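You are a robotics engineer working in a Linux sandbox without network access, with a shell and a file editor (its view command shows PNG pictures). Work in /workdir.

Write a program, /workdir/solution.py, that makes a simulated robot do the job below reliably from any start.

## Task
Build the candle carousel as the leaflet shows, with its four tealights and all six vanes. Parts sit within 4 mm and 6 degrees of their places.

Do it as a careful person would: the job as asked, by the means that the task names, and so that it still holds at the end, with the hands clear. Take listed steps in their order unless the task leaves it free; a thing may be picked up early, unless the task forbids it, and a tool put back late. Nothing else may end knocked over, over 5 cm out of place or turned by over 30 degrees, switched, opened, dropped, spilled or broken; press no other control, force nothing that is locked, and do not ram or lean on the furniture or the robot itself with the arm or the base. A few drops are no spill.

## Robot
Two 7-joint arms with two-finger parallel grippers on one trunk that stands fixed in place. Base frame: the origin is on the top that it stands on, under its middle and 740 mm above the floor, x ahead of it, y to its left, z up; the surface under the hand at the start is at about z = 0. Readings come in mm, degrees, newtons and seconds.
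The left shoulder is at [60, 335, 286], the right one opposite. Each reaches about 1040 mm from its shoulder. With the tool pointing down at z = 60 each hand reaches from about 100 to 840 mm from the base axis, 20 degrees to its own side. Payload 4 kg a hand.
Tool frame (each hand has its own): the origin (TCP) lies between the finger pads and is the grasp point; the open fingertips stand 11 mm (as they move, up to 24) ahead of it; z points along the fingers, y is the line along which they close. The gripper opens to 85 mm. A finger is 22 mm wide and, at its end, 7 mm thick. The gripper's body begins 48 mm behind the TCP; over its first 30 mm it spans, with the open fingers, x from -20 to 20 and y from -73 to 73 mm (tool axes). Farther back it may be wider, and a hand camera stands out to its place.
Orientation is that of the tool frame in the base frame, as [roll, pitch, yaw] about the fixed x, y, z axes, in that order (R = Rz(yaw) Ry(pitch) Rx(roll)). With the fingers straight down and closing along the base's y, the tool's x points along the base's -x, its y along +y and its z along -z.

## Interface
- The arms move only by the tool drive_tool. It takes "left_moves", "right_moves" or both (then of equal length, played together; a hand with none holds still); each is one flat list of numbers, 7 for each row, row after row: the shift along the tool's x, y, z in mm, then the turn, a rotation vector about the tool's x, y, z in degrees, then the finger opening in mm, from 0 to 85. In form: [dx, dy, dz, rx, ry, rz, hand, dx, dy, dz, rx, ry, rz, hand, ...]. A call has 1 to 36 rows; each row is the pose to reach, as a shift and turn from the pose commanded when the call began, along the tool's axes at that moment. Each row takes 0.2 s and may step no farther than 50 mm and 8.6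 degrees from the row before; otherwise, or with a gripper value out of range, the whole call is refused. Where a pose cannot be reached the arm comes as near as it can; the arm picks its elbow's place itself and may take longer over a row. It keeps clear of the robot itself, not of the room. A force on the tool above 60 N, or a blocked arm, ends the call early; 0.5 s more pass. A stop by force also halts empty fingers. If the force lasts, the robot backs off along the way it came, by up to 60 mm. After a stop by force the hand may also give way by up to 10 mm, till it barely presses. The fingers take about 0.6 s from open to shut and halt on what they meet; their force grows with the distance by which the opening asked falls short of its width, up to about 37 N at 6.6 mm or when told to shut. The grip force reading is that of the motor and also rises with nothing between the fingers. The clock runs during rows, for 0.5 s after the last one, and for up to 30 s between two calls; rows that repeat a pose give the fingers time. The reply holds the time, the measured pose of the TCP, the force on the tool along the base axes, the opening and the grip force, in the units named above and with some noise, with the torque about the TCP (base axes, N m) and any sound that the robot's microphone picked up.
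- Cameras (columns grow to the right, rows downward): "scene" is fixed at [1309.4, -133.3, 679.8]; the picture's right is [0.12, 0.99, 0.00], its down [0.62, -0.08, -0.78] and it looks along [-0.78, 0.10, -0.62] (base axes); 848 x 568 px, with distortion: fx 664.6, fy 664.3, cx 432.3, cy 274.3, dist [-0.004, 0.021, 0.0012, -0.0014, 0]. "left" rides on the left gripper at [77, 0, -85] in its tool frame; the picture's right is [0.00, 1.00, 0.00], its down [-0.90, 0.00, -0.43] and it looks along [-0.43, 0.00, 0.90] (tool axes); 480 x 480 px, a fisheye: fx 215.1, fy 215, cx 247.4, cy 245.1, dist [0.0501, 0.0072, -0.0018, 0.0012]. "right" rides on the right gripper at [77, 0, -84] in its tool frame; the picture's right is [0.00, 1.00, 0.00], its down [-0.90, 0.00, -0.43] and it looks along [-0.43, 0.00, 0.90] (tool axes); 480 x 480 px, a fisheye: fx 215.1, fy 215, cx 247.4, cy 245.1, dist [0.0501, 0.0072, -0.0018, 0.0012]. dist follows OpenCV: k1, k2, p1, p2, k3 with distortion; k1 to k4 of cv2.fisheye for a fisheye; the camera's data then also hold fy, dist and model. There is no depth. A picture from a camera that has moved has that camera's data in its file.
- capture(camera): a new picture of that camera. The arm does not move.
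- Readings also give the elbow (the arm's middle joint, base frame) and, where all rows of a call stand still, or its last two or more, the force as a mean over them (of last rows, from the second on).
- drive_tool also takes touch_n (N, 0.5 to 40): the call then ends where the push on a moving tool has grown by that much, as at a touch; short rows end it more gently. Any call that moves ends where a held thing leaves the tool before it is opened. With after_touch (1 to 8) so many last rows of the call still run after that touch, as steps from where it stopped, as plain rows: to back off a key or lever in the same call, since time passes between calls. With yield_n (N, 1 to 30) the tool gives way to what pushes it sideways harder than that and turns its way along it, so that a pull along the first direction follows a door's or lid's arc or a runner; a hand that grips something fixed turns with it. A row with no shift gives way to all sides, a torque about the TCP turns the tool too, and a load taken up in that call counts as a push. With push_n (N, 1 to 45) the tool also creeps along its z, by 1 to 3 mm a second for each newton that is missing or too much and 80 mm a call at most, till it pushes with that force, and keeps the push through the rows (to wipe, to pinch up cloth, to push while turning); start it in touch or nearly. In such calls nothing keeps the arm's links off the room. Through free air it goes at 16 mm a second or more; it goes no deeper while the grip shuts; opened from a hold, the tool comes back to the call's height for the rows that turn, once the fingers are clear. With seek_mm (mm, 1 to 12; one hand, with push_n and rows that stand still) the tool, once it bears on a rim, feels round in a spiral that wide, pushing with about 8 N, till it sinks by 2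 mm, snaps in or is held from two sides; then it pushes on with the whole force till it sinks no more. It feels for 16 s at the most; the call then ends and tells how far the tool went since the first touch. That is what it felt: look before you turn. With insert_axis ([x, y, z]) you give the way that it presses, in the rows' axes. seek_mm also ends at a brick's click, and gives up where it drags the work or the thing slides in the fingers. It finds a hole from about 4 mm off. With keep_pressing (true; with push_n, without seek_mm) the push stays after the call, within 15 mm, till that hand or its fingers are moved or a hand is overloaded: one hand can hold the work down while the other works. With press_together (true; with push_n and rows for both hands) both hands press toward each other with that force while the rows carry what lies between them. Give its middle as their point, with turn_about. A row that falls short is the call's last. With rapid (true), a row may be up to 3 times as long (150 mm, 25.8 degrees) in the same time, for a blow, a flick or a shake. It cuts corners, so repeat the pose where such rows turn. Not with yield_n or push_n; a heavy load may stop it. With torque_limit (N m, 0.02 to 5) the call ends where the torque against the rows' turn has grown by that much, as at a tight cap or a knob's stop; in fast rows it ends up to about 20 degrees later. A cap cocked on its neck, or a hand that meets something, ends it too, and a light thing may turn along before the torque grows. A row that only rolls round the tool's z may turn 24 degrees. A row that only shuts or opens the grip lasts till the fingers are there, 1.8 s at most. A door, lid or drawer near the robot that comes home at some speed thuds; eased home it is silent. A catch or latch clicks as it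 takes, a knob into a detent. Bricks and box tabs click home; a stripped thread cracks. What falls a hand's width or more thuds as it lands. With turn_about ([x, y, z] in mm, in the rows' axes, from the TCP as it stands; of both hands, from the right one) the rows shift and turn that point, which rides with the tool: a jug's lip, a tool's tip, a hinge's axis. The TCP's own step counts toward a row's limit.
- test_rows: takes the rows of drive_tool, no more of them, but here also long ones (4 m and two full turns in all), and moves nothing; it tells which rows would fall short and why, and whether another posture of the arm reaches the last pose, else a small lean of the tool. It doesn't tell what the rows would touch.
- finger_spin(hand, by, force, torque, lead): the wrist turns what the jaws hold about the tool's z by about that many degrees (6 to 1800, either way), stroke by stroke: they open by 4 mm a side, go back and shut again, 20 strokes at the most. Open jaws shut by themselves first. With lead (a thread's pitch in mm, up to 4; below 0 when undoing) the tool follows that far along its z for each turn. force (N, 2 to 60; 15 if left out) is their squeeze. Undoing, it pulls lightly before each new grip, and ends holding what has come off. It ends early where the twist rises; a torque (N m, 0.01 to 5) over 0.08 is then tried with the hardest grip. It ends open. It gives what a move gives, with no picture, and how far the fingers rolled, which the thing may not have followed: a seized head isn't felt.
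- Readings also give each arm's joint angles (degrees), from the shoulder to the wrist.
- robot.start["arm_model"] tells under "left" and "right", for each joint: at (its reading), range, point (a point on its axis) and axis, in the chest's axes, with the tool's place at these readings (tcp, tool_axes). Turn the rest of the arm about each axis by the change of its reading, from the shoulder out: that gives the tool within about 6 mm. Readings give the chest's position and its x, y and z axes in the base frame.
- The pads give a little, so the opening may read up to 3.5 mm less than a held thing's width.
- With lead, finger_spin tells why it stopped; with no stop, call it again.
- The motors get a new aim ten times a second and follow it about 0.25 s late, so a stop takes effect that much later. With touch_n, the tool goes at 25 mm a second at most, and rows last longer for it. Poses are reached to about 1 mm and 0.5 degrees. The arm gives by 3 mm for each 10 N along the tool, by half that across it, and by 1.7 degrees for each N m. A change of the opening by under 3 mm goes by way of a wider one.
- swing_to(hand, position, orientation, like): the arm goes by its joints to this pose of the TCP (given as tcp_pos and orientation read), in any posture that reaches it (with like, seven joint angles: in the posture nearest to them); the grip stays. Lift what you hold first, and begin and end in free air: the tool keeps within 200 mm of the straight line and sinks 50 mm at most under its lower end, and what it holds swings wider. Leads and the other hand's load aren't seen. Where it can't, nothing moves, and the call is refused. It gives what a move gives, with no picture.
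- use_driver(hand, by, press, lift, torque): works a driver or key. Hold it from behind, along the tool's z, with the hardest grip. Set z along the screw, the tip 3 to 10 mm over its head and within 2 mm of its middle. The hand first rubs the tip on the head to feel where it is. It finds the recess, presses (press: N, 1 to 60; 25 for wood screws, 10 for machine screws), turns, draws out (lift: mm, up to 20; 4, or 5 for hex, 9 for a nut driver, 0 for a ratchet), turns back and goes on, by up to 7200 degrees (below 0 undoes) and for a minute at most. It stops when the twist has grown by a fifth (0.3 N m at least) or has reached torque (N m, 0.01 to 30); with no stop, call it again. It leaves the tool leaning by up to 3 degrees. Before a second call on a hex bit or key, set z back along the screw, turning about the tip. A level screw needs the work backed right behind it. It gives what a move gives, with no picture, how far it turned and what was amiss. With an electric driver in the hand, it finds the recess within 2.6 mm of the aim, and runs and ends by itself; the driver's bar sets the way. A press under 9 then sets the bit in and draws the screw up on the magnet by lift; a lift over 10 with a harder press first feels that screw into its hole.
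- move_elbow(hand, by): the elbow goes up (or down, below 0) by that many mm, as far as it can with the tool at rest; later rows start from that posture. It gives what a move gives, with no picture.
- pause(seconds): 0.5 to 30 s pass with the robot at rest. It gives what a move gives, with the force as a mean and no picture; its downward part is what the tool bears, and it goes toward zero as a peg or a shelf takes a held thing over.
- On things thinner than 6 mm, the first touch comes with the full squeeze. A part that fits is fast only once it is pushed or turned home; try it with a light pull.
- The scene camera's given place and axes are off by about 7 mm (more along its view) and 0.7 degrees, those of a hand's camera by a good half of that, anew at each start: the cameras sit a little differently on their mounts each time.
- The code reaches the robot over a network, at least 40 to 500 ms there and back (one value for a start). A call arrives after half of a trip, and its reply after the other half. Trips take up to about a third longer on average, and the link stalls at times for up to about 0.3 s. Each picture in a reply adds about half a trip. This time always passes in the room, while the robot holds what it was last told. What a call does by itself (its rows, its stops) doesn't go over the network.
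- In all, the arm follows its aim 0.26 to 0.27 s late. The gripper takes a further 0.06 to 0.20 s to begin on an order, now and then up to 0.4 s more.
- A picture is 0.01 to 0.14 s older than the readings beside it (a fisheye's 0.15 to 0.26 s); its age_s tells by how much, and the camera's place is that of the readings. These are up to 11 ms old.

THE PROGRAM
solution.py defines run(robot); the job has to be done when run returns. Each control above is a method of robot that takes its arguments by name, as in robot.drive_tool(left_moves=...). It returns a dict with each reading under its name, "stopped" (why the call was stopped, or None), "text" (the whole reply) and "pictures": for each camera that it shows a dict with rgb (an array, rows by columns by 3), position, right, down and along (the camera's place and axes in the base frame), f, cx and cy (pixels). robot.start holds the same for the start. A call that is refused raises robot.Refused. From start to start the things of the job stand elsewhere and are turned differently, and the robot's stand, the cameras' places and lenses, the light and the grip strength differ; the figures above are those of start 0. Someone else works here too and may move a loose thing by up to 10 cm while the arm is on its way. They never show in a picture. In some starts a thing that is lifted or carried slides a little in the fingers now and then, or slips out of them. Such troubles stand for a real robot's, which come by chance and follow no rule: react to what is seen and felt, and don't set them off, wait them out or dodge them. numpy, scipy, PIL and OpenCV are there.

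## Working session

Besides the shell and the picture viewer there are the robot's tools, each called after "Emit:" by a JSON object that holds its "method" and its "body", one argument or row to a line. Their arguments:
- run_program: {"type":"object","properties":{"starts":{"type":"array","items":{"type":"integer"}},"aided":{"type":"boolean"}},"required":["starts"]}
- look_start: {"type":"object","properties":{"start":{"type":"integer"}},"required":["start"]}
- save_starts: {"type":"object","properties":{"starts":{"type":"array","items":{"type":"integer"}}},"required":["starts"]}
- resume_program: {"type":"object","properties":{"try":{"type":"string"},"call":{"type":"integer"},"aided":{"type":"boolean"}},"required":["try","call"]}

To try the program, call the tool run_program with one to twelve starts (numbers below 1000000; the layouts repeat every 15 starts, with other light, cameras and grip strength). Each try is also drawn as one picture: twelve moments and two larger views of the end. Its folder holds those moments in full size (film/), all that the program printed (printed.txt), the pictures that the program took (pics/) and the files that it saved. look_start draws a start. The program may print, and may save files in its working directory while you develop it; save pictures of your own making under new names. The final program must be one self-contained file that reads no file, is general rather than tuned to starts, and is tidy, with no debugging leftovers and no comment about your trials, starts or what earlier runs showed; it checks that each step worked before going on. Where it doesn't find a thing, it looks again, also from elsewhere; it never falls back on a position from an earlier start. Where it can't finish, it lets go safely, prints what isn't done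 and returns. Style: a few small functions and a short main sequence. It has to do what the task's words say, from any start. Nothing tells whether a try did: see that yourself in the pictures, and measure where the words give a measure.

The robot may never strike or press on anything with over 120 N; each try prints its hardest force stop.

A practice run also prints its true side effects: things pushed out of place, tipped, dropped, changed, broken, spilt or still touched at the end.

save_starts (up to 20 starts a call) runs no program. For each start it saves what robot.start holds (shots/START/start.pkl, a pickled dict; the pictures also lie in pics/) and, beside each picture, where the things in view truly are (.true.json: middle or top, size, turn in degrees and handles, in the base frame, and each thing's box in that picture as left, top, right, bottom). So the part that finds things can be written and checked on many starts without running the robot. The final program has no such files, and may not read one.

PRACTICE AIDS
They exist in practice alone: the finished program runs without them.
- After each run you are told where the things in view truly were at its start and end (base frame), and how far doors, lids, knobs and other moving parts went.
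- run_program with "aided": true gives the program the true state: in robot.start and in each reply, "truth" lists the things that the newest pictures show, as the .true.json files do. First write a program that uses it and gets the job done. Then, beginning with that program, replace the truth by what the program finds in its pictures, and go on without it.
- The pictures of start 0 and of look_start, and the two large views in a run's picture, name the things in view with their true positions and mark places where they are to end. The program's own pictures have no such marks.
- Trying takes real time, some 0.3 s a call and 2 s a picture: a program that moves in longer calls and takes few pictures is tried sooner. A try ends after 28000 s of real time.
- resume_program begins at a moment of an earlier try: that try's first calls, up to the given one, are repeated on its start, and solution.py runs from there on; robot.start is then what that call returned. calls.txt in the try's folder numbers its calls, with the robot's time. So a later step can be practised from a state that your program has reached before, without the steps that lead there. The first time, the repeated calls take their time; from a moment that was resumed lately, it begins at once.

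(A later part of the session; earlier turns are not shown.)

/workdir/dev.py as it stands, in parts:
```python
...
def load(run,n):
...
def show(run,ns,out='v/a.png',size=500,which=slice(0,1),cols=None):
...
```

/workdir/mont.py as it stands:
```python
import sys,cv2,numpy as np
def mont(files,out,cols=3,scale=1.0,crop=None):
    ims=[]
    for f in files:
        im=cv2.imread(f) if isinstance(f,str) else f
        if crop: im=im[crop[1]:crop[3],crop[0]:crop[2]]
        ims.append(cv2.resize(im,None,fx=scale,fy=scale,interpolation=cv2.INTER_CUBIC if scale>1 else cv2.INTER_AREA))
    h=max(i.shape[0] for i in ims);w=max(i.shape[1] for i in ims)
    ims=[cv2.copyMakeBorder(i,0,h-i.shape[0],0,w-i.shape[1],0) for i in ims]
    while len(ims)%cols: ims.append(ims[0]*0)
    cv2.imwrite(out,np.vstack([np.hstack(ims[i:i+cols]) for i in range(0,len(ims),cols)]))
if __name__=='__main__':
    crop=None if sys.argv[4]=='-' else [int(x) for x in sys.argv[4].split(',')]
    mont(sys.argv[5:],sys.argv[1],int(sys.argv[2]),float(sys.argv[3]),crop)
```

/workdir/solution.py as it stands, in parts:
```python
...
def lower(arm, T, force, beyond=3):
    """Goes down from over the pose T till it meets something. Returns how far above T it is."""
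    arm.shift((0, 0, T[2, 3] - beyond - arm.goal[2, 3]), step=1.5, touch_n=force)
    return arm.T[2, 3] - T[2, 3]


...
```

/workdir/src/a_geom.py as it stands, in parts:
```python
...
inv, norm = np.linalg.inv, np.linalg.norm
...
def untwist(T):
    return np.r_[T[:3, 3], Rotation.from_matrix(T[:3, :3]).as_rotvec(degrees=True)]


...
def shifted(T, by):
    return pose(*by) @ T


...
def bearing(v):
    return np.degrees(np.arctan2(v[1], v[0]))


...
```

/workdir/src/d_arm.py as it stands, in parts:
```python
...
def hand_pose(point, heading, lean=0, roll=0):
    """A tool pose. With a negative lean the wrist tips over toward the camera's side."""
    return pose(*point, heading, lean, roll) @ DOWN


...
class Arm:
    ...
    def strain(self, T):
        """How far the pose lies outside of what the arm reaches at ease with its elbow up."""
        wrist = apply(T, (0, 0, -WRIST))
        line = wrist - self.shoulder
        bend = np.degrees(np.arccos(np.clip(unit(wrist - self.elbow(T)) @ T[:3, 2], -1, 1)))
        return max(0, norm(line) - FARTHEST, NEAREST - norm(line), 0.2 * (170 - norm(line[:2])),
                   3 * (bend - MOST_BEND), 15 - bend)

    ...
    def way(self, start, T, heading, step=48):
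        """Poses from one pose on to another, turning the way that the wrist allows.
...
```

```bash
cd /workdir && ls runs/ && grep -v '^  c' runs/011_start3/printed.txt | cut -c1-330 | tail -75
```

```text
002_start0
003_start0
004_start0
005_start0
006_start0
007_start0
008_start0
008_start1
009_start1
010_start1
011_start1
011_start2
011_start3
011_start4
011_start5
011_start6
## sight [n36] | hub (473.7 10.5 217.8 | 69.5 0.6 -0.0) s0.86 TRUE d[ 0.2 -0.8 -1.8] y-170 t1 | base (472.3 6.6 0.7 | 161.6 0.0 0.1) s0.81 TRUE d[ 0.7 -0.6 -0.7] y162 t0 | spindle (472.1 7.1 20.7 | -8.7 0.1 0.0) s0.74 TRUE d[ 0.7 -1.1  1.3] y115 t0 | bridge (473.3 5.6 148.7 | -18.9 0.2 -0.6) s0.82 TRUE d[ 0.7 -0.7 -0.7] y161 t0 
## aimed, off [-0.1  0.4 22.5]
## short 2.1, off [0.2 0.4 2.1]
## pressed short 2.0
## released [n37] | hub (472.5 7.5 173.1 | 69.6 -0.2 -0.1) s0.86 TRUE d[ 0.6 -0.4 -1.1] y-170 t0 was (473.0 7.2 172.7 | 69.8 0.3 -0.6)
## CHECKPOINT call 245: tealight tealight tealight tealight post post spindle bridge hub
## pre-grasp [n38] | vane (797.9 -174.0 11.6 | -39.9 3.0 -0.0) s0.74 TRUE d[ 1.3 -1.2  0.5] y-40 t4 was (798.0 -174.1 11.7 | -39.9 3.0 -0.0)
## sight [n39] | vane (489.9 10.1 204.1 | 9.6 2.2 0.1) s0.66 TRUE d[1.3 0.1 0.4] y10 t3 | base (471.7 6.5 0.7 | 161.6 0.0 0.1) s0.83 TRUE d[ 1.3 -0.5 -0.7] y162 t0 | hub (472.0 7.1 172.3 | 69.9 -0.1 -0.1) s0.79 TRUE d[ 1.1 -0.1 -0.3] y-170 t0 was (490.4 10.0 204.5 | 9.6 -0.4 0.1)
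## aimed, off [-0.3 -0.2 16.3]
## short -0.4, off [ 0.1 -0.2 -0.4]
## pressed short -0.6
## released [n40] | vane (491.4 10.6 180.2 | 9.9 4.8 -0.6) s0.77 TRUE d[1.5 0.2 0.4] y11 t6 was (491.7 10.9 179.7 | 10.0 -0.4 0.3)
## CHECKPOINT call 270: tealight tealight tealight tealight post post spindle bridge hub vane
## pre-grasp [n41] | vane (769.8 -209.8 11.5 | -40.1 3.0 -0.0) s0.68 TRUE d[ 0.5 -0.2  0.7] y-40 t4 was (768.5 -209.4 11.5 | -39.9 3.0 -0.0)
## sight [n42] | vane (449.8 3.1 203.1 | -169.7 1.1 0.0) s0.72 TRUE d[0.6 0.2 1.5] y-169 t0 | base (472.0 6.7 0.7 | 161.6 0.0 0.1) s0.82 TRUE d[ 1.  -0.7 -0.7] y162 t0 | hub (472.4 6.5 172.7 | 70.9 0.7 0.9) s0.77 TRUE d[ 1.2 -0.6 -0.7] y-169 t3 was (450.5 3.2 203.8 | -169.7 0.2 -0.0)
## aimed, off [ 0.1 -0.3 16. ]
## short -0.7, off [ 0.6 -0.5 -0.7]
## pressed short -0.8
## released [n43] | vane (454.0 2.5 180.5 | -169.5 3.1 -0.2) s0.68 TRUE d[-0.2 -1.   1.7] y-168 t4 was (454.1 2.4 180.3 | -168.9 -0.5 0.0)
## CHECKPOINT call 293: tealight tealight tealight tealight post post spindle bridge hub vane vane
## pre-grasp [n44] | vane (739.7 -244.0 11.7 | -40.4 3.0 0.0) s0.72 TRUE d[ 0.9 -0.9  0.5] y-40 t4 was (738.8 -244.1 11.7 | -40.3 3.0 -0.0)
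## sight [n45] | vane (484.1 -9.5 204.5 | -48.7 0.6 -1.0) s0.80 TRUE d[ 1.3 -1.  -0.3] y-48 t1 | base (471.9 6.5 0.6 | 161.5 0.0 0.0) s0.80 TRUE d[ 1.1 -0.6 -0.6] y162 t0 | hub (472.0 6.8 172.1 | 71.4 0.5 0.3) s0.82 TRUE d[ 0.8 -0.9 -0.1] y-168 t0 was (484.2 -9.5 204.1 | -48.8 0.5 -1.0)
## aimed, off [ 0.2  0.5 16.5]
## short 0.5, off [0.2 0.2 0.5]
## pressed short 0.5
## released [n46] | vane (485.9 -7.8 180.8 | -48.8 4.9 0.5) s0.68 TRUE d[ 0.3 -0.9 -0.1] y-49 t6 was (485.4 -8.2 180.7 | -48.2 0.1 -0.4)
## CHECKPOINT call 319: tealight tealight tealight tealight post post spindle bridge hub vane vane vane
## pre-grasp [n47] | vane (711.4 -280.0 11.6 | -40.0 3.0 0.0) s0.73 TRUE d[-0.1  0.   0.6] y-40 t4 was (709.3 -279.5 11.6 | -40.4 3.0 0.0)
## sight [n48] | vane (456.5 21.8 203.2 | 131.6 -0.2 0.6) s0.75 TRUE d[ 1.  -0.3  0.3] y132 t0 | base (472.1 6.7 0.6 | 161.6 0.0 0.0) s0.83 TRUE d[ 0.9 -0.7 -0.6] y162 t0 | hub (472.1 6.2 172.2 | 71.4 -0.0 0.6) s0.72 TRUE d[ 1.7 -0.1 -0.2] y-169 t3 was (457.0 21.5 203.6 | 131.7 0.1 0.6)
## aimed, off [-0.1 -0.3 16.2]
## short -0.3, off [ 0.   0.3 -0.3]
## pressed short -0.3
## released [n49] | vane (458.8 21.9 181.5 | 131.3 3.6 -0.6) s0.81 TRUE d[ 1.1 -0.9  1.2] y132 t4 was (459.2 21.1 180.1 | 131.7 -0.6 0.1)
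## CHECKPOINT call 342: tealight tealight tealight tealight post post spindle bridge hub vane vane vane vane
## pre-grasp [n50] | vane (681.0 -313.8 11.6 | -40.1 3.0 0.0) s0.76 TRUE d[ 0.4 -1.2  0.5] y-40 t4 was (679.7 -314.6 11.6 | -40.3 3.0 0.0)
## sight [n51] | vane (463.4 -19.0 201.6 | -108.6 0.9 -0.3) s0.63 TRUE d[1.2 3.9 1.9] y-109 t1 | base (472.0 6.6 0.5 | 161.5 0.0 0.0) s0.81 TRUE d[ 1.  -0.6 -0.5] y162 t0 | hub (472.0 6.4 171.6 | 70.9 0.4 0.4) s0.69 TRUE d[ 0.8 -0.5  0.4] y-168 t0 was (465.4 -13.5 203.0 | -108.6 0.3 -0.3)
## aimed, off [-0.5  0.8 16.4]
## short 12.2, off [ 0.3  1.1 12.2]
## sight [n52] | vane (462.7 -19.1 204.0 | -109.0 2.4 -0.2) s0.61 TRUE d[ 3.4 11.   3.6] y-109 t1 | base (471.9 6.5 0.4 | 161.5 0.0 0.0) s0.81 TRUE d[ 1.1 -0.5 -0.4] y162 t0 | hub (472.0 6.1 171.7 | 71.7 0.5 0.3) s0.70 TRUE d[ 0.8 -0.3  0.3] y-168 t0 was (464.7 -13.0 203.8 | -109.0 -0.1 -0.2)
## aimed, off [ 0.3  0.1 16.8]
## short 14.0, off [ 0.3  0.5 14. ]
## sight [n53] | vane (464.5 -15.3 211.0 | -108.2 5.2 0.0) s0.54 TRUE d[ 4.2 13.9  1. ] y-108 t3 | base (471.9 6.5 0.4 | 161.5 0.0 0.0) s0.78 TRUE d[ 1.1 -0.5 -0.4] y162 t0 | hub (473.0 6.5 169.8 | 69.7 1.1 0.3) s0.52 TRUE d[1.8 2.1 2.2] y-168 t3 was (465.0 -13.5 203.5 | -108.2 -0.5 0.0)
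## touched in aim
## aimed, off [-3.  -0.7 24.1]
## short 24.4, off [-2.6 -0.5 24. ]
## sight [n54] | vane (467.4 -10.3 202.8 | -109.9 -0.6 -0.1) s0.56 TRUE d[ 4.2 11.5  0.5] y-110 t10 | base (471.9 6.7 0.4 | 161.5 0.0 0.0) s0.77 TRUE d[ 1.1 -0.7 -0.4] y162 t0 | hub (472.8 6.4 170.0 | 65.9 1.1 0.2) s0.27 TRUE d[5.  6.2 2. ] y-167 t5 was (466.6 -12.5 203.6 | -109.9 -1.0 -0.1)
## touched in aim
## aimed, off [ 1.9  1.5 24.6]
## short 24.5, off [ 2.6  1.2 24.5]
## sight [n55] | vane (464.4 -12.9 202.7 | -115.9 -2.6 -0.1) s0.49 TRUE d[ 5.4 11.7 -1.1] y-116 t10 | base (472.1 6.5 0.4 | 161.5 0.0 0.0) s0.80 TRUE d[ 0.9 -0.5 -0.4] y162 t0 | hub (473.5 6.8 169.6 | 67.8 1.2 0.8) s0.44 TRUE d[3.  3.9 2.4] y-166 t4 was (464.8 -12.1 202.8 | -115.9 -1.4 -0.1)
## touched in aim
## aimed, off [-1.5 -0.7 24.4]
## short 24.5, off [-1.6 -0.3 24.6]
## sight [n56] | vane (465.5 -12.5 193.4 | -112.8 -7.1 -0.8) s0.63 TRUE d[ 5.5 12.3  3.7] y-113 t9 | base (472.0 6.6 0.4 | 161.5 0.0 0.0) s0.78 TRUE d[ 1.  -0.6 -0.4] y162 t0 | hub (473.8 7.1 168.3 | 65.8 1.4 0.9) s0.36 TRUE d[3.6 5.6 3.7] y-165 t3 was (466.2 -11.3 202.1 | -113.0 -1.3 -0.8)
## aimed, off [-0.2  0.3 16.4]
## short 15.0, off [-0.   0.2 15. ]
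Traceback (most recent call last):
  File "solution.py", line 1089, in run
    _run(_Spy(robot))
    ~~~~^^^^^^^^^^^^^
  File "solution.py", line 997, in run
    fit(bench, right, VANE, on_hub, 14, 200, free, targets=[hub], press=6)
    ~~~^^^^^^^^^^^^^^^^^^^^^^^^^^^^^^^^^^^^^^^^^^^^^^^^^^^^^^^^^^^^^^^^^^^
  File "solution.py", line 1084, in fit
    r = _fit(bench, *a, **k)
  File "solution.py", line 966, in fit
    insert(bench, arm, lambda: place(turn), depth, **options)
    ~~~~~~^^^^^^^^^^^^^^^^^^^^^^^^^^^^^^^^^^^^^^^^^^^^^^^^^^^
  File "solution.py", line 946, in insert
    raise Trouble(f"the {arm.load.shape.name} does not go in")
<run_path>.Trouble: the vane does not go in
```

View /workdir/start0/pics/000_scene.png

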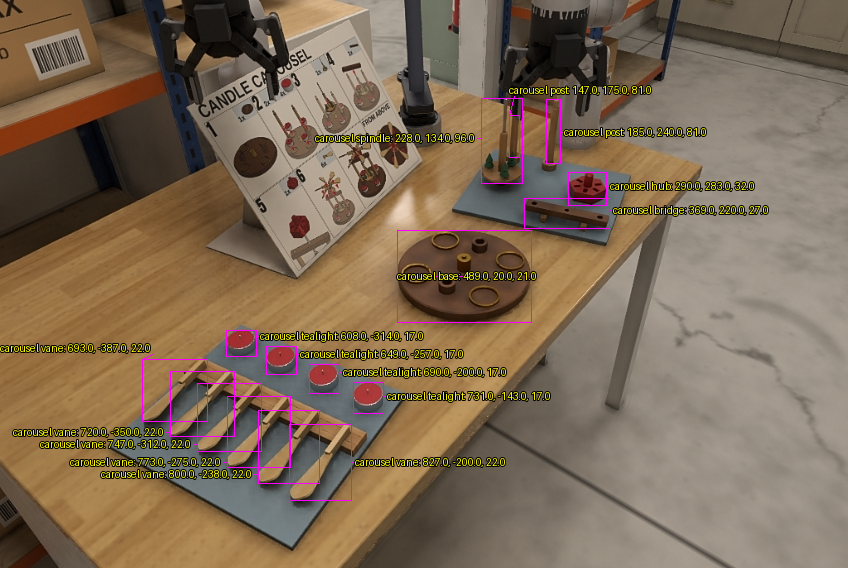

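```bash
cd /workdir && cat > t.py <<'E'
from dev import *
show('011_start3',[48,51,52],cols=2,size=460)
E
python3 t.py; grep -n -A26 'CHECKPOINT call 342' runs/011_start3/printed.txt | cut -c1-220
```

```text
347:## CHECKPOINT call 342: tealight tealight tealight tealight post post spindle bridge hub vane vane vane vane
348-  c343 t562/1087 r n14 d[229.   31.3   0.6] p[ 581.  -160.9  247.4] o[-126.1   -1.3    0. ] F[ 0.4 -0.4 -0.2] w16.6 j78,32 e624   
349-  c344 t565/1091 r n14 d[-61.5 183.7 165.5] p[ 690.7 -323.    84.1] o[-40.    0.    0.2] F[-0.2 -0.2  0.1] w16.6 j67,125 e509   
350-## pre-grasp [n50] | vane (681.0 -313.8 11.6 | -40.1 3.0 0.0) s0.76 TRUE d[ 0.4 -1.2  0.5] y-40 t4 was (679.7 -314.6 11.6 | -40.3 3.0 0.0)
351-  c346 t566/1096 r n4 d[-0.4  1.4 15. ] p[ 691.4 -322.6   69.2] o[-40.1   0.    0.2] F[-0.9 -0.5 -0.2] w16.6 j66,125 e503 touch_n=4  
352-  c347 t568/1099 r n6 d[ 0.   0.  20.8] p[ 691.4 -322.5   48.1] o[-40.1   0.    0.1] F[-0.9  0.3  0. ] w16.6 j63,125 e495 touch_n=4  
353-  c348 t570/1101 r n1 d[0. 0. 0.] p[ 691.4 -322.5   48.3] o[-40.1   0.    0.1] F[0.  0.7 0.2] w7.2 j63,125 e495   
354-  c349 t572/1104 r n6 d[  0.   0. -30.] p[ 691.6 -322.2   78.3] o[-40.    0.    0.2] F[ 0.3 -0.1 -0.1] w6.7 j67,125 e506   
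355-  c350 t575/1111 r n9 d[ 167.2   36.9 -183.4] p[ 587.  -187.8  260.9] o[-71.   -1.2   0.1] F[ 0.4  0.1 -0.3] w6.7 j79,83 e625   
356-  c351 t577/1114 r n8 d[194.2 -66.  -17.9] p[460.7 -24.5 274.2] o[-108.6   -2.7   -0.3] F[ 0.2 -0.3 -1.1] w6.7 j80,26 e647   
357-  c352 t579/1118 r n4 d[ 1.8  0.3 34.1] p[461.8 -24.8 240.1] o[-108.6   -2.7   -0.2] F[ 0.2  0.1 -0.2] w6.7 j75,26 e643 touch_n=5  
358-## sight [n51] | vane (463.4 -19.0 201.6 | -108.6 0.9 -0.3) s0.63 TRUE d[1.2 3.9 1.9] y-109 t1 | base (472.0 6.6 0.5 | 161.5 0.0 0.0) s0.81 TRUE d[ 1.  -0.6 -0.5] y162 t0 | hub (472.0 6.4 171.6 | 70.9 0.4 0.4) s0.69 
359-  c355 t581/1124 r n3 d[ 7.1 -0.3  6. ] p[462.9 -18.7 234.3] o[-109.    -3.7   -0.1] F[ 0.4 -0.1  0.1] w6.7 j76,25 e634 touch_n=4  
360-  c356 t582/1125 r n1 d[ 0.5  0.3 -0.3] p[463.1 -17.8 233.8] o[-109.    -3.7   -0.1] F[-1.1 -0.5  0.1] w6.7 j76,25 e636 touch_n=4  
361-  c357 t583/1126 r n1 d[ 0.2  0.3 -0.5] p[464.2 -18.1 234.9] o[-109.    -3.7   -0.1] F[ 0.9  0.4 -0.4] w6.7 j76,25 e636 touch_n=4  
362-  c358 t584/1127 r n1 d[ 0.2 -0.1 -0. ] p[464.  -18.1 234.6] o[-109.    -3.7   -0.1] F[-0.6  0.2  0.8] w6.7 j76,25 e636 touch_n=4  
363-  c359 t584/1128 r n1 d[ 0.2 -0.1 -0.1] p[464.  -18.1 234.7] o[-109.    -3.7   -0.1] F[-0.4 -0.2  0. ] w6.7 j76,25 e636 touch_n=4  
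364-  c360 t585/1130 r n1 d[ 0.2 -0.1 -0.1] p[463.5 -16.8 234.8] o[-109.    -3.7   -0.1] F[-0.4 -0.7  0. ] w6.7 j76,25 e636 touch_n=4  
365-## aimed, off [-0.5  0.8 16.4]
366-  c361 t587/1133 r n14 d[ 1.4  0.1 20.4] p[464.3 -16.5 230.6] o[-109.    -3.7   -0.1] F[0.2 0.  0.3] w6.7 j75,24 e631 touch_n=2.5 row 5: TOUCH 
367-## short 12.2, off [ 0.3  1.1 12.2]
368-  c362 t588/1135 r n2 d[ -0.8  -0.1 -11.8] p[464.1 -17.2 242.8] o[-109.    -3.6   -0.1] F[0.2 1.  0.2] w6.7 j77,25 e638   
369-  c363 t589/1137 r n3 d[-1.3 -0.4  0.1] p[463.2 -18.1 242.4] o[-109.    -3.7   -0.1] F[-0.4 -0.1 -0.2] w6.7 j77,25 e638   
370-## sight [n52] | vane (462.7 -19.1 204.0 | -109.0 2.4 -0.2) s0.61 TRUE d[ 3.4 11.   3.6] y-109 t1 | base (471.9 6.5 0.4 | 161.5 0.0 0.0) s0.81 TRUE d[ 1.1 -0.5 -0.4] y162 t0 | hub (472.0 6.1 171.7 | 71.7 0.5 0.3) s0.
371-  c366 t591/1145 r n3 d[8.4 0.2 7.3] p[465.4  -9.9 234. ] o[-108.2   -6.7    0.1] F[-0.2  0.1  1. ] w6.7 j80,24 e625 touch_n=4  
372-  c367 t593/1149 r n1 d[ 0.1  0.5 -0.3] p[465.2  -9.9 235.4] o[-108.2   -6.6    0.1] F[0.4 0.2 0.2] w6.7 j80,24 e626 touch_n=4  
373-  c368 t593/1151 r n1 d[0.2 0.6 0.3] p[466.5 -10.4 234.1] o[-108.3   -6.6    0.1] F[ 0.8 -0.1  0.5] w6.7 j80,24 e624 touch_n=4  
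```

View /workdir/v/a.png

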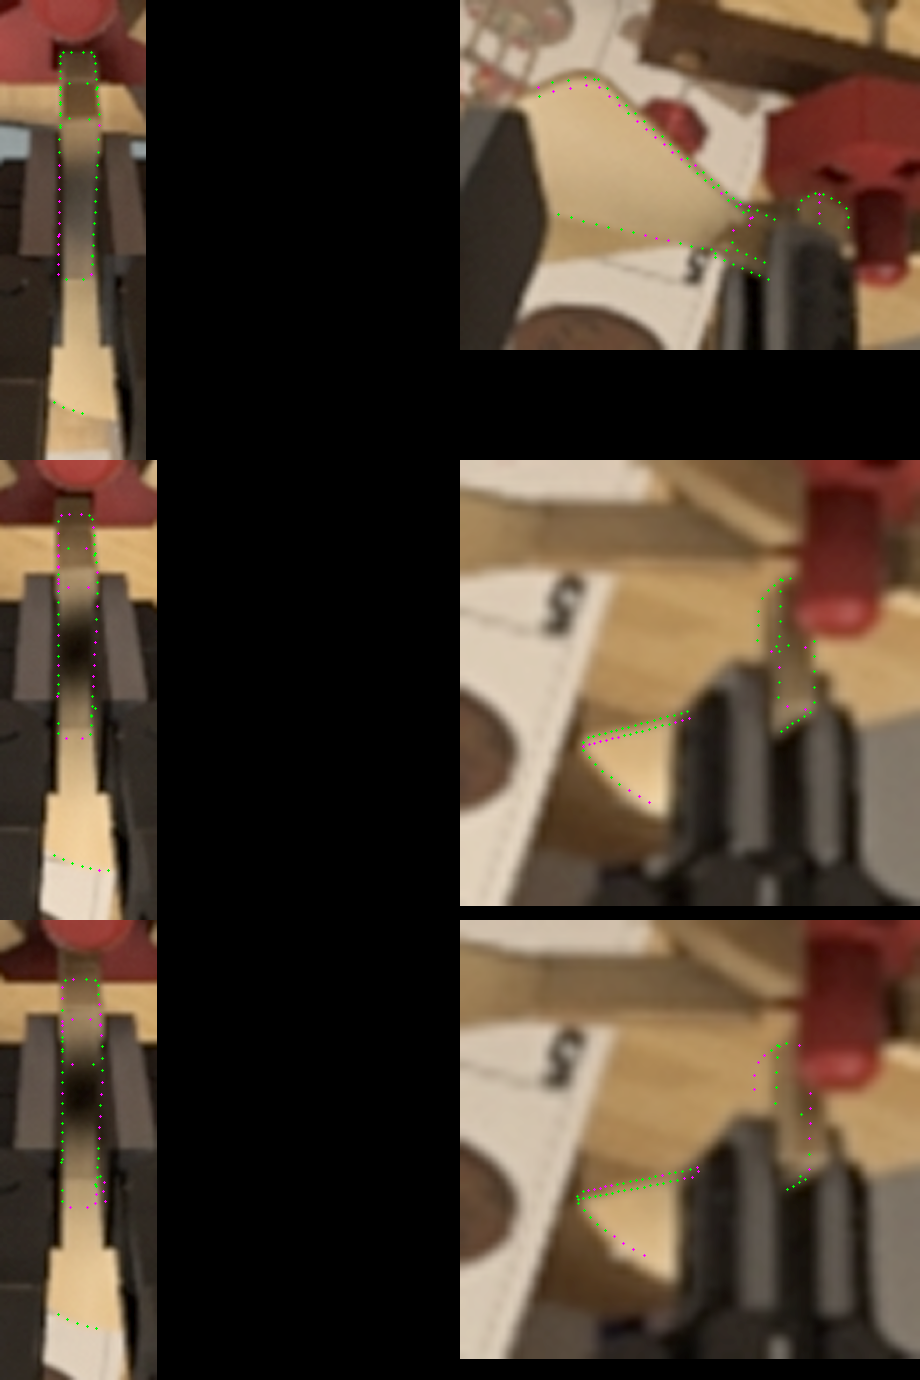

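```bash
cd /workdir && for s in 1 2 4 5 6; do echo "== $s"; grep -v '^  File\|^    \|^Trace' runs/011_start$s/printed.txt | tail -9 | cut -c1-200; done; python3 - <<'E'
import pickle
d=pickle.load(open('/workdir/shots/0/start.pkl','rb'))
print(d.keys()); print(d['arm_model']['left'])
E
```

```text
== 1
  c149 t263/496 l n9 d[ -61.4 -255.3   45.9] p[149.2 314.5 201.3] o[-138.6  -36.6    0.5] F[-0.1 -0.2  0. ] w34.4 j72,-10 e702   
the left hand did not get there (out of reach)
  c150 t264/497 l n1 d[-0.  0.  0.] p[149.6 314.4 201.4] o[-138.6  -36.6    0.4] F[-0.5  0.  -0.3] w34.4 j72,-10 e703   
  c151 t265/499 l n11 d[-145.8 -183.7   40.2] p[149.5 316.6 230.7] o[-138.9  -36.3    0.6] F[ 3.   0.5 -1. ] w84.7 j79,-10 e703   
<run_path>.Trouble: the left hand did not get there (out of reach)

During handling of the above exception, another exception occurred:

<run_path>.Trouble: the left hand did not get there (out of reach)
== 2
## scan [n2] | hub (315.6 263.2 8.9 | 30.5 0.0 0.0) s0.97 TRUE d[-0.6 -0.2  0.1] y151 t0
## scan [n3] | bridge (395.0 200.6 20.4 | 60.5 0.0 -0.0) s0.94 TRUE d[-1.   0.4  0.6] y-119 t0
## scan [n4] | spindle (253.9 114.2 10.6 | 0.0 0.0 0.1) s0.90 TRUE d[-1.  -0.   0.4] y151 t0
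## scan [n5] | post (173.4 154.2 8.8 | 0.0 0.0 0.0) s0.83 TRUE d[-1.4 -0.2  0.7] y151 t0 | post (45.1 373.4 9.0 | -0.0 0.0 -0.0) s0.79 TRUE d[ 163.9 -154.4    0.5] y151 t0
  c19 t52/99 r n11 d[246.4  -0.5 162.2] p[517.4 -46.9 128.9] o[-19.8  20.   -0. ] F[-0.2  0.3  0.1] w85.1 j88,104 e447   
  ELBOW {'hand': 'right', 'by': 400} [448.5, -347.7, 447.0]
  ELBOW {'hand': 'right', 'by': 400} [448.5, -347.7, 447.0]
  c23 t57/107 r n14 d[ 34.7  30.6 -27.6] p[508.7 -18.5 157.6] o[-91.6   4.3   0.3] F[ 0.2 -0.3 -0.9] w85.1 j87,9 e451   
<run_path>.Trouble: the right hand did not get there (out of reach)
== 4
  c275 t437/862 r n13 d[ 99.8 -67.4  33.2] p[ 629.1 -143.4  203.1] o[160.9 -23.6  -0.2] F[0.1 0.2 0.4] w16.9 j117,-37 e440   
the right hand did not get there (out of reach)
  c276 t438/863 r n1 d[-0. -0.  0.] p[ 628.9 -143.3  203.3] o[160.9 -23.6  -0.2] F[-0.4 -0.1 -0.6] w16.9 j117,-37 e443   
  c277 t439/864 r n9 d[ 38.4 -46.9 -67.9] p[ 626.8 -144.   212.5] o[161.  -23.3  -0.3] F[-0.6  0.5  1.1] w85.3 j117,-37 e450   
<run_path>.Trouble: the right hand did not get there (out of reach)

During handling of the above exception, another exception occurred:

<run_path>.Trouble: the right hand did not get there (out of reach)
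== 5
  c148 t271/547 l n4 d[ 5.5  1.2 14. ] p[101.7 223.2 188.8] o[104.8 -20.    0.2] F[ 0.1 -0.6 -0.4] w33.9 j63,2 e705 touch_n=4  
  c149 t272/548 l n1 d[2.1 0.8 0.1] p[100.8 221.1 187.7] o[104.8 -20.    0.2] F[-0.6 -1.1 -0.1] w33.9 j63,2 e706 touch_n=4  
  c150 t275/551 l n14 d[16.7 -0.8 51.6] p[101.9 223.3 133.4] o[104.8 -20.    0.2] F[-0.4 -0.4 -0.3] w33.9 j48,-5 e696 touch_n=4  
  c151 t276/552 l n1 d[ 2.   0.9 -0.2] p[101.4 221.1 132.5] o[104.8 -20.    0.2] F[-0.9  0.9  0.3] w33.9 j48,-5 e696 touch_n=4  
  c152 t278/554 l n1 d[-0.  0. -0.] p[101.5 221.2 132.5] o[104.8 -20.    0.2] F[ 0.6 -0.3 -0.4] w13.9 j48,-5 e696   
  c153 t280/558 l n6 d[-10.3   0.  -28.2] p[100.2 222.  163.5] o[104.8 -20.    0.2] F[0.  0.1 0.1] w13.9 j57,-1 e707   
  c154 t283/562 l n11 d[ 119.8 -119.   -95.6] p[253.9 111.4 211. ] o[ 86.6 -20.3  -0.1] F[ 0.1 -0.4  0.3] w13.1 j72,21 e684   
  c155 t284/566 l n10 d[ 161.  -253.2  -30.6] p[283.4  91.7 188. ] o[ 82.9 -20.1   0.6] F[-0.2  1.1 -0.8] w0.0 j70,24 e671  row 3: the held thing left the tool; the commanded pose is now the measured 
<run_path>.Dropped: the post slipped out of the fingers
== 6
  c170 t303/544 l n14 d[-242.5   50.9  138.3] p[148.2 320.5 205.2] o[-158.7  -37.    -0.3] F[-0.4 -0.3 -0.4] w34.5 j75,-2 e700   
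the left hand did not get there (out of reach)
  c171 t304/545 l n1 d[ 0. -0.  0.] p[148.4 320.4 205.1] o[-158.8  -37.1   -0.3] F[ 0.2  0.7 -0.5] w34.5 j75,-2 e700   
  c172 t305/548 l n13 d[-191.8 -111.4   83.1] p[140.8 321.5 229.8] o[-159.5  -35.     0.1] F[ 0.3 -0.2  0.2] w84.7 j79,-4 e704   
<run_path>.Trouble: the left hand did not get there (out of reach)

During handling of the above exception, another exception occurred:

<run_path>.Trouble: the left hand did not get there (out of reach)
dict_keys(['stopped', 'text', 't', 'left_tcp_pos', 'left_orientation', 'left_contact_force', 'left_wrist_torque', 'left_grip_width', 'left_grasp_force', 'left_joint angles', 'left_elbow', 'right_tcp_pos', 'right_orientation', 'right_contact_force', 'right_wrist_torque', 'right_grip_width', 'right_grasp_force', 'right_joint angles', 'right_elbow', 'chest position', 'chest axes', 'pictures', 'arm_model'])
{'at': [-1.63, 21.94, -38.17, 94.11, 14.32, 68.92, 140.28], 'range': [[-175.0, 175.0], [-126.0, 126.0], [-175.0, 175.0], [2.0, 145.0], [-175.0, 175.0], [-117.0, 117.0], [-175.0, 175.0]], 'point': [[60.0, 330.0, -128.3], [59.8, 335.4, 0.0], [138.3, 344.0, 195.2], [213.3, 341.1, 391.8], [359.4, 211.7, 318.3], [435.4, 148.4, 280.2], [435.3, 148.3, 112.8]], 'axis': [[0.0, 0.0, -1.0], [-0.0284, 0.9996, 0.0], [0.3736, 0.0106, 0.9275], [0.5506, 0.8022, -0.2309], [0.7178, -0.5962, -0.3595], [0.6389, 0.7693, -0.0001], [0.0001, -0.0002, -1.0]], 'slides': [False, False, False, False, False, False, False], 'tcp': [435.3, 148.2, -29.3], 'tool_axes': [[-1.0, -0.0001, -0.0001], [-0.0001, 1.0, -0.0002], [0.0001, -0.0002, -1.0]]}
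```

```bash
cd /workdir && grep -rn "test_rows" --include=*.py . | grep -v solution.py | head; grep -rn "would" runs/00[2-5]*/printed.txt | head -5 | cut -c1-400; ls runs/011_start5 | grep -v '^n0\|^ck'; ls runs/011_start5/film | head -20
```

```text
calls.txt
film
film.png
pics
printed.txt
solution.py
00_0s.png
01_18s.png
02_42s.png
03_68s.png
04_112s.png
05_134s.png
06_150s.png
07_177s.png
08_200s.png
09_225s.png
10_268s.png
11_284s.png
```

View /workdir/runs/011_start5/film.png

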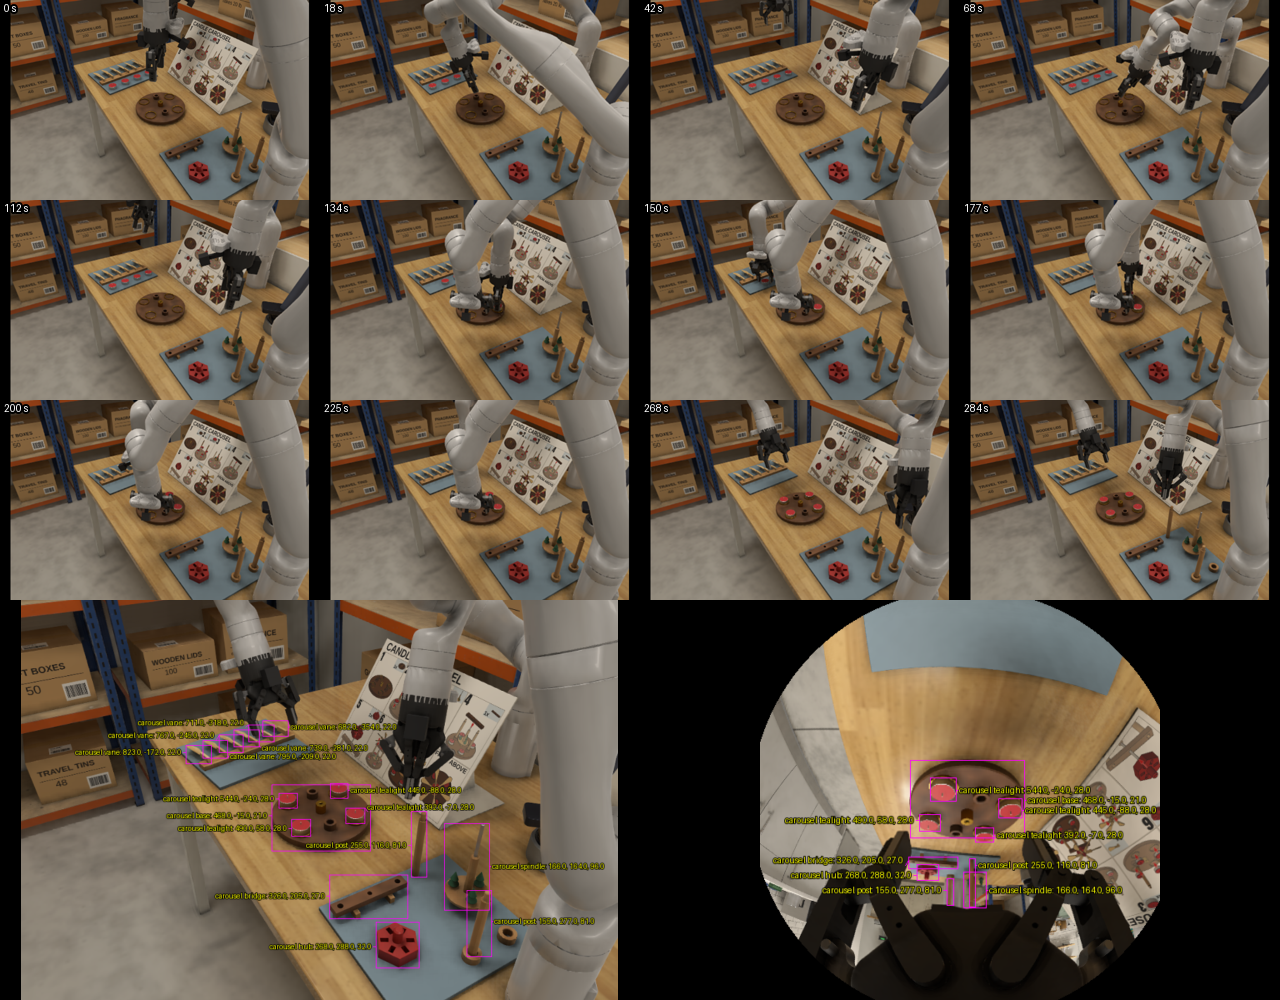

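```bash
cd /workdir && python3 - <<'E'
import json,glob
for s in range(15):
    f=glob.glob('shots/%d/pics/*scene*.true.json'%s)[0]
    t=json.load(open(f))
    t=t if isinstance(t,list) else t.get('things',t)
    if s==0: print(t[0])
    g=lambda n:[tuple(round(v) for v in x['centre'][:2]) for x in t if x['name'].endswith(n)]
    print(s,'base',g('base'),'posts',g('post'),'sp',g('spindle'),'hub',g('hub'), 'tl',g('tealight')[::3],'v',g('vane')[::5])
E
```

```text
{'name': 'carousel base', 'centre': [489.0, 20.0, 21.0], 'size': [210.0, 210.0, 42.0], 'yaw': 144.0, 'tilt': 0, 'foot_top_z': [0.0, 42.0], 'box': [397, 230, 531, 322]}
0 base [(489, 20)] posts [(147, 175), (185, 240)] sp [(228, 134)] hub [(290, 283)] tl [(731, -143), (608, -314)] v [(827, -200), (693, -387)]
1 base [(517, 12)] posts [(147, 236), (206, 282)] sp [(206, 168)] hub [(320, 281)] tl [(705, -63), (578, -230)] v [(800, -122), (661, -305)]
2 base [(494, -39)] posts [(172, 154), (209, 219)] sp [(253, 114)] hub [(315, 263)] tl [(733, -130), (592, -286)] v [(822, -198), (668, -368)]
3 base [(473, 6)] posts [(137, 240), (199, 282)] sp [(191, 168)] hub [(313, 274)] tl [(743, -141), (608, -302)] v [(835, -205), (687, -381)]
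4 base [(503, -26)] posts [(181, 167), (227, 226)] sp [(255, 116)] hub [(337, 254)] tl [(740, -119), (578, -252)] v [(819, -199), (640, -345)]
5 base [(468, -15)] posts [(100, 226), (155, 277)] sp [(166, 164)] hub [(269, 288)] tl [(729, -112), (600, -278)] v [(823, -172), (682, -354)]
6 base [(534, 25)] posts [(139, 209), (188, 267)] sp [(211, 155)] hub [(299, 290)] tl [(754, -137), (598, -278)] v [(836, -213), (666, -368)]
7 base [(492, -21)] posts [(178, 221), (240, 263)] sp [(233, 149)] hub [(354, 255)] tl [(713, -82), (587, -250)] v [(808, -141), (670, -325)]
8 base [(522, -5)] posts [(178, 195), (233, 246)] sp [(243, 133)] hub [(347, 257)] tl [(751, -119), (592, -257)] v [(832, -197), (658, -348)]
9 base [(477, 32)] posts [(70, 199), (123, 252)] sp [(137, 139)] hub [(236, 267)] tl [(720, -87), (582, -246)] v [(811, -153), (660, -327)]
10 base [(444, 19)] posts [(133, 233), (182, 290)] sp [(205, 179)] hub [(293, 314)] tl [(740, -111), (592, -260)] v [(826, -182), (664, -346)]
11 base [(509, -17)] posts [(182, 170), (230, 228)] sp [(255, 117)] hub [(341, 253)] tl [(759, -124), (590, -249)] v [(834, -208), (649, -345)]
12 base [(493, -5)] posts [(177, 229), (232, 280)] sp [(241, 166)] hub [(346, 289)] tl [(733, -138), (582, -284)] v [(818, -212), (652, -371)]
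13 base [(530, 5)] posts [(151, 193), (192, 256)] sp [(229, 148)] hub [(300, 293)] tl [(696, -98), (594, -281)] v [(798, -143), (687, -344)]
14 base [(485, 74)] posts [(117, 229), (168, 284)] sp [(187, 172)] hub [(281, 303)] tl [(772, -142), (606, -271)] v [(848, -223), (667, -365)]
```

```bash
cd /workdir && cat src/a_geom.py src/b_shapes.py src/c_vision.py src/d_arm.py > solution.py && cat >> solution.py <<'E'

import time, pickle
def run(robot):
    readings = dict(robot.start)
    L = Arm(robot, "left", readings)
    def test(*Ts):
        poses, heading = [L.goal], L.heading
        for T in Ts:
            more, heading = L.way(poses[-1], T, heading, 60)
            poses += more
        poses = poses[1:]
        if len(poses) > 36: poses = poses[::-1][::2][::-1]
        rows = [float(v) for T in poses for v in (*untwist(inv(L.goal) @ T), 34)]
        return robot.test_rows(left_moves=rows), len(poses)
    for h, l in ((-138, -37), (0, 0), (105, -20), (120, 25)):
        t = time.time()
        r, n = test(hand_pose((123, 252, 230), h, l), hand_pose((123, 252, 135), h, l))
        print(h, l, n, time.time() - t, {k: v for k, v in r.items() if k != 'pictures'})
    out = {}
    t = time.time()
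    for p in ((123, 252), (155, 277), (70, 199)):
        print(p, 'bearing', bearing(np.array([*p, 0]) - L.shoulder))
        for l in range(-40, 41, 10):
            line = ''
            for h in range(-180, 180, 20):
                T = hand_pose((*p, 135), h, l)
                r, n = test(hand_pose((330, 130, 240), h, l), shifted(T, (0, 0, 75)), T)
                out[p, h, l] = r['text']
                ok = 'short' not in r['text'] or 'none' in r['text'].lower()
                line += ' %s%-3d' % ('+' if ok else '-', L.strain(T))
            print('%4d' % l, line)
    print(time.time() - t)
    pickle.dump(out, open('out.pkl', 'wb'))
E
python3 -m py_compile solution.py
```

```text
(no output)
```

Emit:
{"method": "run_program", "body": {
  "starts": [9],
  "aided": true
}}

```text
start 9: the program crashed; ended at 78 s after 353 calls; force stops 0; side effects: none; picture: runs/012_start9/film.png
truly, at the start (base frame, mm): carousel base middle [477.0, 32.0, 21.0], turned 163.0 degrees; carousel vane middle [811.0, -153.0, 22.0], turned -41.0 degrees; carousel vane middle [781.0, -188.0, 22.0], turned -41.0 degrees; carousel vane middle [750.0, -222.0, 22.0], turned -41.0 degrees; carousel vane middle [720.0, -257.0, 22.0], turned -41.0 degrees; carousel vane middle [690.0, -292.0, 22.0], turned -41.0 degrees; carousel vane middle [660.0, -327.0, 22.0], turned -41.0 degrees; carousel tealight middle [720.0, -87.0, 17.0], turned 139.0 degrees; carousel tealight middle [674.0, -140.0, 17.0], turned 139.0 degrees; carousel tealight middle [628.0, -193.0, 17.0], turned 139.0 degrees; carousel tealight middle [582.0, -246.0, 17.0], turned 139.0 degrees; carousel post middle [70.0, 199.0, 81.0], turned 135.0 degrees; carousel post middle [123.0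, 252.0, 81.0], turned 135.0 degrees; carousel spindle middle [137.0, 139.0, 96.0], turned 135.0 degrees; carousel bridge middle [296.0, 186.0, 27.0], turned -135.0 degrees; carousel hub middle [236.0, 267.0, 32.0], turned 135.0 degrees
truly, at the end (base frame, mm): carousel base middle [477.0, 32.0, 21.0], turned 163.0 degrees; carousel vane middle [811.0, -153.0, 22.0], turned -41.0 degrees; carousel vane middle [781.0, -188.0, 22.0], turned -41.0 degrees; carousel vane middle [750.0, -222.0, 22.0], turned -41.0 degrees; carousel vane middle [720.0, -257.0, 22.0], turned -41.0 degrees; carousel vane middle [690.0, -292.0, 22.0], turned -41.0 degrees; carousel vane middle [660.0, -327.0, 22.0], turned -41.0 degrees; carousel tealight middle [720.0, -87.0, 17.0], turned 139.0 degrees; carousel tealight middle [674.0, -140.0, 17.0], turned 139.0 degrees; carousel tealight middle [628.0, -193.0, 17.0], turned 139.0 degrees; carousel tealight middle [582.0, -246.0, 17.0], turned 139.0 degrees; carousel post middle [70.0, 199.0, 81.0], turned 135.0 degrees; carousel post middle [123.0, 252.0, 81.0], turned 135.0 degrees; carousel spindle middle [137.0, 139.0, 96.0], turned 135.0 degrees; carousel bridge middle [296.0, 186.0, 27.0], turned -135.0 degrees; carousel hub middle [236.0, 267.0, 32.0], turned 135.0 degrees
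 -126 -125 -115 -99  -79  -60  -43  +29  +19  +14  +15  +21 
 -10  -56  -65  -75  -85  -94  -101 -105 -104 -99  -92  -82  -72  -62  -54  -49  -46  -47  -50 
   0  -77  -77  -77  -77  -77  -77  -77  -77  -77  -77  -77  -77  -77  -77  -77  -77  -77  -77 
  10  -92  -82  -72  -62  -54  -49  -46  -47  -50  -56  -65  -75  -85  -94  -101 -105 -104 -99 
  20  -99  -79  -60  -43  -29  -19  -14  -15  -21  -32  -47  -65  -85  -104 -119 -126 -125 -115
  30  -97  -69  -43  -20  -1   +0   +0   +0   +0   -6   -26  -50  -77  -104 -126 -139 -136 -121
  40  -86  -53  -22  -0   -0   +0   +0   +0   +0   -0   -2   -31  -63  -95  -122 -138 -135 -116
(155, 277) bearing -31.56056598330268
 -40  +0   -0   -0   -26  -59  -94  -124 -143 -141 -120 -89  -54  -21  +0   +0   +0   +0   +0  
 -30  -0   -0   -20  -45  -73  -102 -126 -141 -139 -123 -98  -69  -41  -16  +0   +0   +0   +0  
 -20  -15  -26  -42  -60  -81  -101 -117 -126 -125 -115 -98  -78  -57  -39  +24  +14  +9   +9  
 -10  -45  -51  -60  -70  -81  -91  -98  -102 -102 -97  -89  -79  -68  -58  -50  -44  -41  -41 
   0  -73  -73  -73  -73  -73  -73  -73  -73  -73  -73  -73  -73  -73  -73  -73  -73  -73  -73 
  10  -97  -89  -79  -68  -58  -50  -44  -41  -41  -45  -51  -60  -70  -81  -91  -98  -102 -102
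  20  -115 -98  -78  -57  -39  -24  -14  -9   -9   +15  +26  -42  -60  -81  -101 -117 -126 -125
  30  -123 -98  -69  -41  -16  +0   +0   +0   +0   +0   +0   -20  -45  -73  -102 -126 -141 -139
  40  -120 -89  -54  -21  -0   +0   +0   +0   +0   +0   +0   -0   -26  -59  -94  -124 -143 -141
(70, 199) bearing -85.64620231205888
 -40  -3   -41  -83  -123 -153 -160 -138 -101 -59  +19  +0   +0   -0   +0   +0   +0   +0   +0  
Traceback (most recent call last):
  File "solution.py", line 648, in run
    r, n = test(hand_pose((330, 130, 240), h, l), shifted(T, (0, 0, 75)), T)
           ~~~~^^^^^^^^^^^^^^^^^^^^^^^^^^^^^^^^^^^^^^^^^^^^^^^^^^^^^^^^^^^^^
  File "solution.py", line 635, in test
    return robot.test_rows(left_moves=rows), len(poses)
           ~~~~~~~~~~~~~~~^^^^^^^^^^^^^^^^^
Refused: moves must be a list of 7 to 252 entries
```

```bash
cd /workdir && head -32 runs/012_start9/printed.txt | cut -c1-900
```

```text
-138 -37 31 2.2594168186187744 {'stopped': None, 'text': "left hand would fall short: row 24, 25, 26, 27, 28, 29, 30, 31 (row 24: the arm would meet the robot's body; short by 1.0 mm and 27.0 degrees; no clear posture reaches the last pose from here)", 'left hand would fall short': "row 24, 25, 26, 27, 28, 29, 30, 31 (row 24: the arm would meet the robot's body; short by 1.0 mm and 27.0 degrees; no clear posture reaches the last pose from here)", 'truth': [{'name': 'carousel base', 'centre': [477.0, 32.0, 21.0], 'size': [210.0, 210.0, 42.0], 'yaw': 163.0, 'tilt': 0, 'foot_top_z': [0.0, 42.0]}, {'name': 'carousel vane', 'centre': [811.0, -153.0, 22.0], 'size': [104.0, 32.0, 29.0], 'yaw': -41.0, 'tilt': 4, 'foot_top_z': [4.0, 40.0]}, {'name': 'carousel vane', 'centre': [781.0, -188.0, 22.0], 'size': [104.0, 32.0, 29.0], 'yaw': -41.0, 'tilt': 4, 'foot_top_z': [4.0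, 40.0]}, {'name': 'carouse
0 0 8 0.9350063800811768 {'stopped': None, 'text': "left hand would fall short: row 7, 8 (row 7: the arm would meet the robot's body; short by 39.0 mm and 0.0 degrees; no clear posture reaches the last pose from here; it does with the tool turned by [11.0, 11.0, 0.0] degrees about the base axes)", 'left hand would fall short': "row 7, 8 (row 7: the arm would meet the robot's body; short by 39.0 mm and 0.0 degrees; no clear posture reaches the last pose from here; it does with the tool turned by [11.0, 11.0, 0.0] degrees about the base axes)", 'truth': [{'name': 'carousel base', 'centre': [477.0, 32.0, 21.0], 'size': [210.0, 210.0, 42.0], 'yaw': 163.0, 'tilt': 0, 'foot_top_z': [0.0, 42.0]}, {'name': 'carousel vane', 'centre': [811.0, -153.0, 22.0], 'size': [104.0, 32.0, 29.0], 'yaw': -41.0, 'tilt': 4, 'foot_top_z': [4.0, 40.0]}, {'name': 'carousel vane', 'centre': [781.0, -188.0, 22.0], '
105 -20 16 0.4132111072540283 {'stopped': None, 'text': 'every row is in reach', 'every row is in reach': '', 'truth': [{'name': 'carousel base', 'centre': [477.0, 32.0, 21.0], 'size': [210.0, 210.0, 42.0], 'yaw': 163.0, 'tilt': 0, 'foot_top_z': [0.0, 42.0]}, {'name': 'carousel vane', 'centre': [811.0, -153.0, 22.0], 'size': [104.0, 32.0, 29.0], 'yaw': -41.0, 'tilt': 4, 'foot_top_z': [4.0, 40.0]}, {'name': 'carousel vane', 'centre': [781.0, -188.0, 22.0], 'size': [104.0, 32.0, 29.0], 'yaw': -41.0, 'tilt': 4, 'foot_top_z': [4.0, 40.0]}, {'name': 'carousel vane', 'centre': [750.0, -222.0, 22.0], 'size': [104.0, 32.0, 29.0], 'yaw': -41.0, 'tilt': 4, 'foot_top_z': [4.0, 40.0]}, {'name': 'carousel vane', 'centre': [720.0, -257.0, 22.0], 'size': [104.0, 32.0, 29.0], 'yaw': -41.0, 'tilt': 3, 'foot_top_z': [4.0, 39.0]}, {'name': 'carousel vane', 'centre': [690.0, -292.0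, 22.0], 'size': [104.0, 3
120 25 18 0.8984038829803467 {'stopped': None, 'text': "left hand would fall short: row 15, 16, 17, 18 (row 15: the arm would meet the robot's body; short by 19.0 mm and 7.0 degrees; no clear posture reaches the last pose from here)", 'left hand would fall short': "row 15, 16, 17, 18 (row 15: the arm would meet the robot's body; short by 19.0 mm and 7.0 degrees; no clear posture reaches the last pose from here)", 'truth': [{'name': 'carousel base', 'centre': [477.0, 32.0, 21.0], 'size': [210.0, 210.0, 42.0], 'yaw': 163.0, 'tilt': 0, 'foot_top_z': [0.0, 42.0]}, {'name': 'carousel vane', 'centre': [811.0, -153.0, 22.0], 'size': [104.0, 32.0, 29.0], 'yaw': -41.0, 'tilt': 4, 'foot_top_z': [4.0, 40.0]}, {'name': 'carousel vane', 'centre': [781.0, -188.0, 22.0], 'size': [104.0, 32.0, 29.0], 'yaw': -41.0, 'tilt': 4, 'foot_top_z': [4.0, 40.0]}, {'name': 'carousel vane', 'centre': [750.0, -222.0,
(123, 252) bearing -52.82429476886182
 -40  -0   -2   -31  -63  -95  -122 -138 -135 -116 -86  -53  -22  -0   +0   +0   +0   +0   +0  
 -30  -6   -26  -50  -77  -104 -126 -139 -136 -121 -97  -69  -43  -20  +1   +0   +0   +0   +0  
 -20  -32  -47  -65  -85  -104 -119 -126 -125 -115 -99  -79  -60  -43  +29  +19  +14  +15  +21 
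 -10  -56  -65  -75  -85  -94  -101 -105 -104 -99  -92  -82  -72  -62  -54  -49  -46  -47  -50 
   0  -77  -77  -77  -77  -77  -77  -77  -77  -77  -77  -77  -77  -77  -77  -77  -77  -77  -77 
  10  -92  -82  -72  -62  -54  -49  -46  -47  -50  -56  -65  -75  -85  -94  -101 -105 -104 -99 
  20  -99  -79  -60  -43  -29  -19  -14  -15  -21  -32  -47  -65  -85  -104 -119 -126 -125 -115
  30  -97  -69  -43  -20  -1   +0   +0   +0   +0   -6   -26  -50  -77  -104 -126 -139 -136 -121
  40  -86  -53  -22  -0   -0   +0   +0   +0   +0   -0   -2   -31  -63  -95  -122 -138 -135 -116
(155, 277) bearing -31.56056598330268
 -40  +0   -0   -0   -26  -59  -94  -124 -143 -141 -120 -89  -54  -21  +0   +0   +0   +0   +0  
 -30  -0   -0   -20  -45  -73  -102 -126 -141 -139 -123 -98  -69  -41  -16  +0   +0   +0   +0  
 -20  -15  -26  -42  -60  -81  -101 -117 -126 -125 -115 -98  -78  -57  -39  +24  +14  +9   +9  
 -10  -45  -51  -60  -70  -81  -91  -98  -102 -102 -97  -89  -79  -68  -58  -50  -44  -41  -41 
   0  -73  -73  -73  -73  -73  -73  -73  -73  -73  -73  -73  -73  -73  -73  -73  -73  -73  -73 
  10  -97  -89  -79  -68  -58  -50  -44  -41  -41  -45  -51  -60  -70  -81  -91  -98  -102 -102
  20  -115 -98  -78  -57  -39  -24  -14  -9   -9   +15  +26  -42  -60  -81  -101 -117 -126 -125
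  30  -123 -98  -69  -41  -16  +0   +0   +0   +0   +0   +0   -20  -45  -73  -102 -126 -141 -139
  40  -120 -89  -54  -21  -0   +0   +0   +0   +0   +0   +0   -0   -26  -59  -94  -124 -143 -141
(70, 199) bearing -85.64620231205888
 -40  -3   -41  -83  -123 -153 -160 -138 -101 -59  +19  +0   +0   -0   +0   +0   +0   +0   +0  
Traceback (most recent call last):
  File "solution.py", line 648, in run
```

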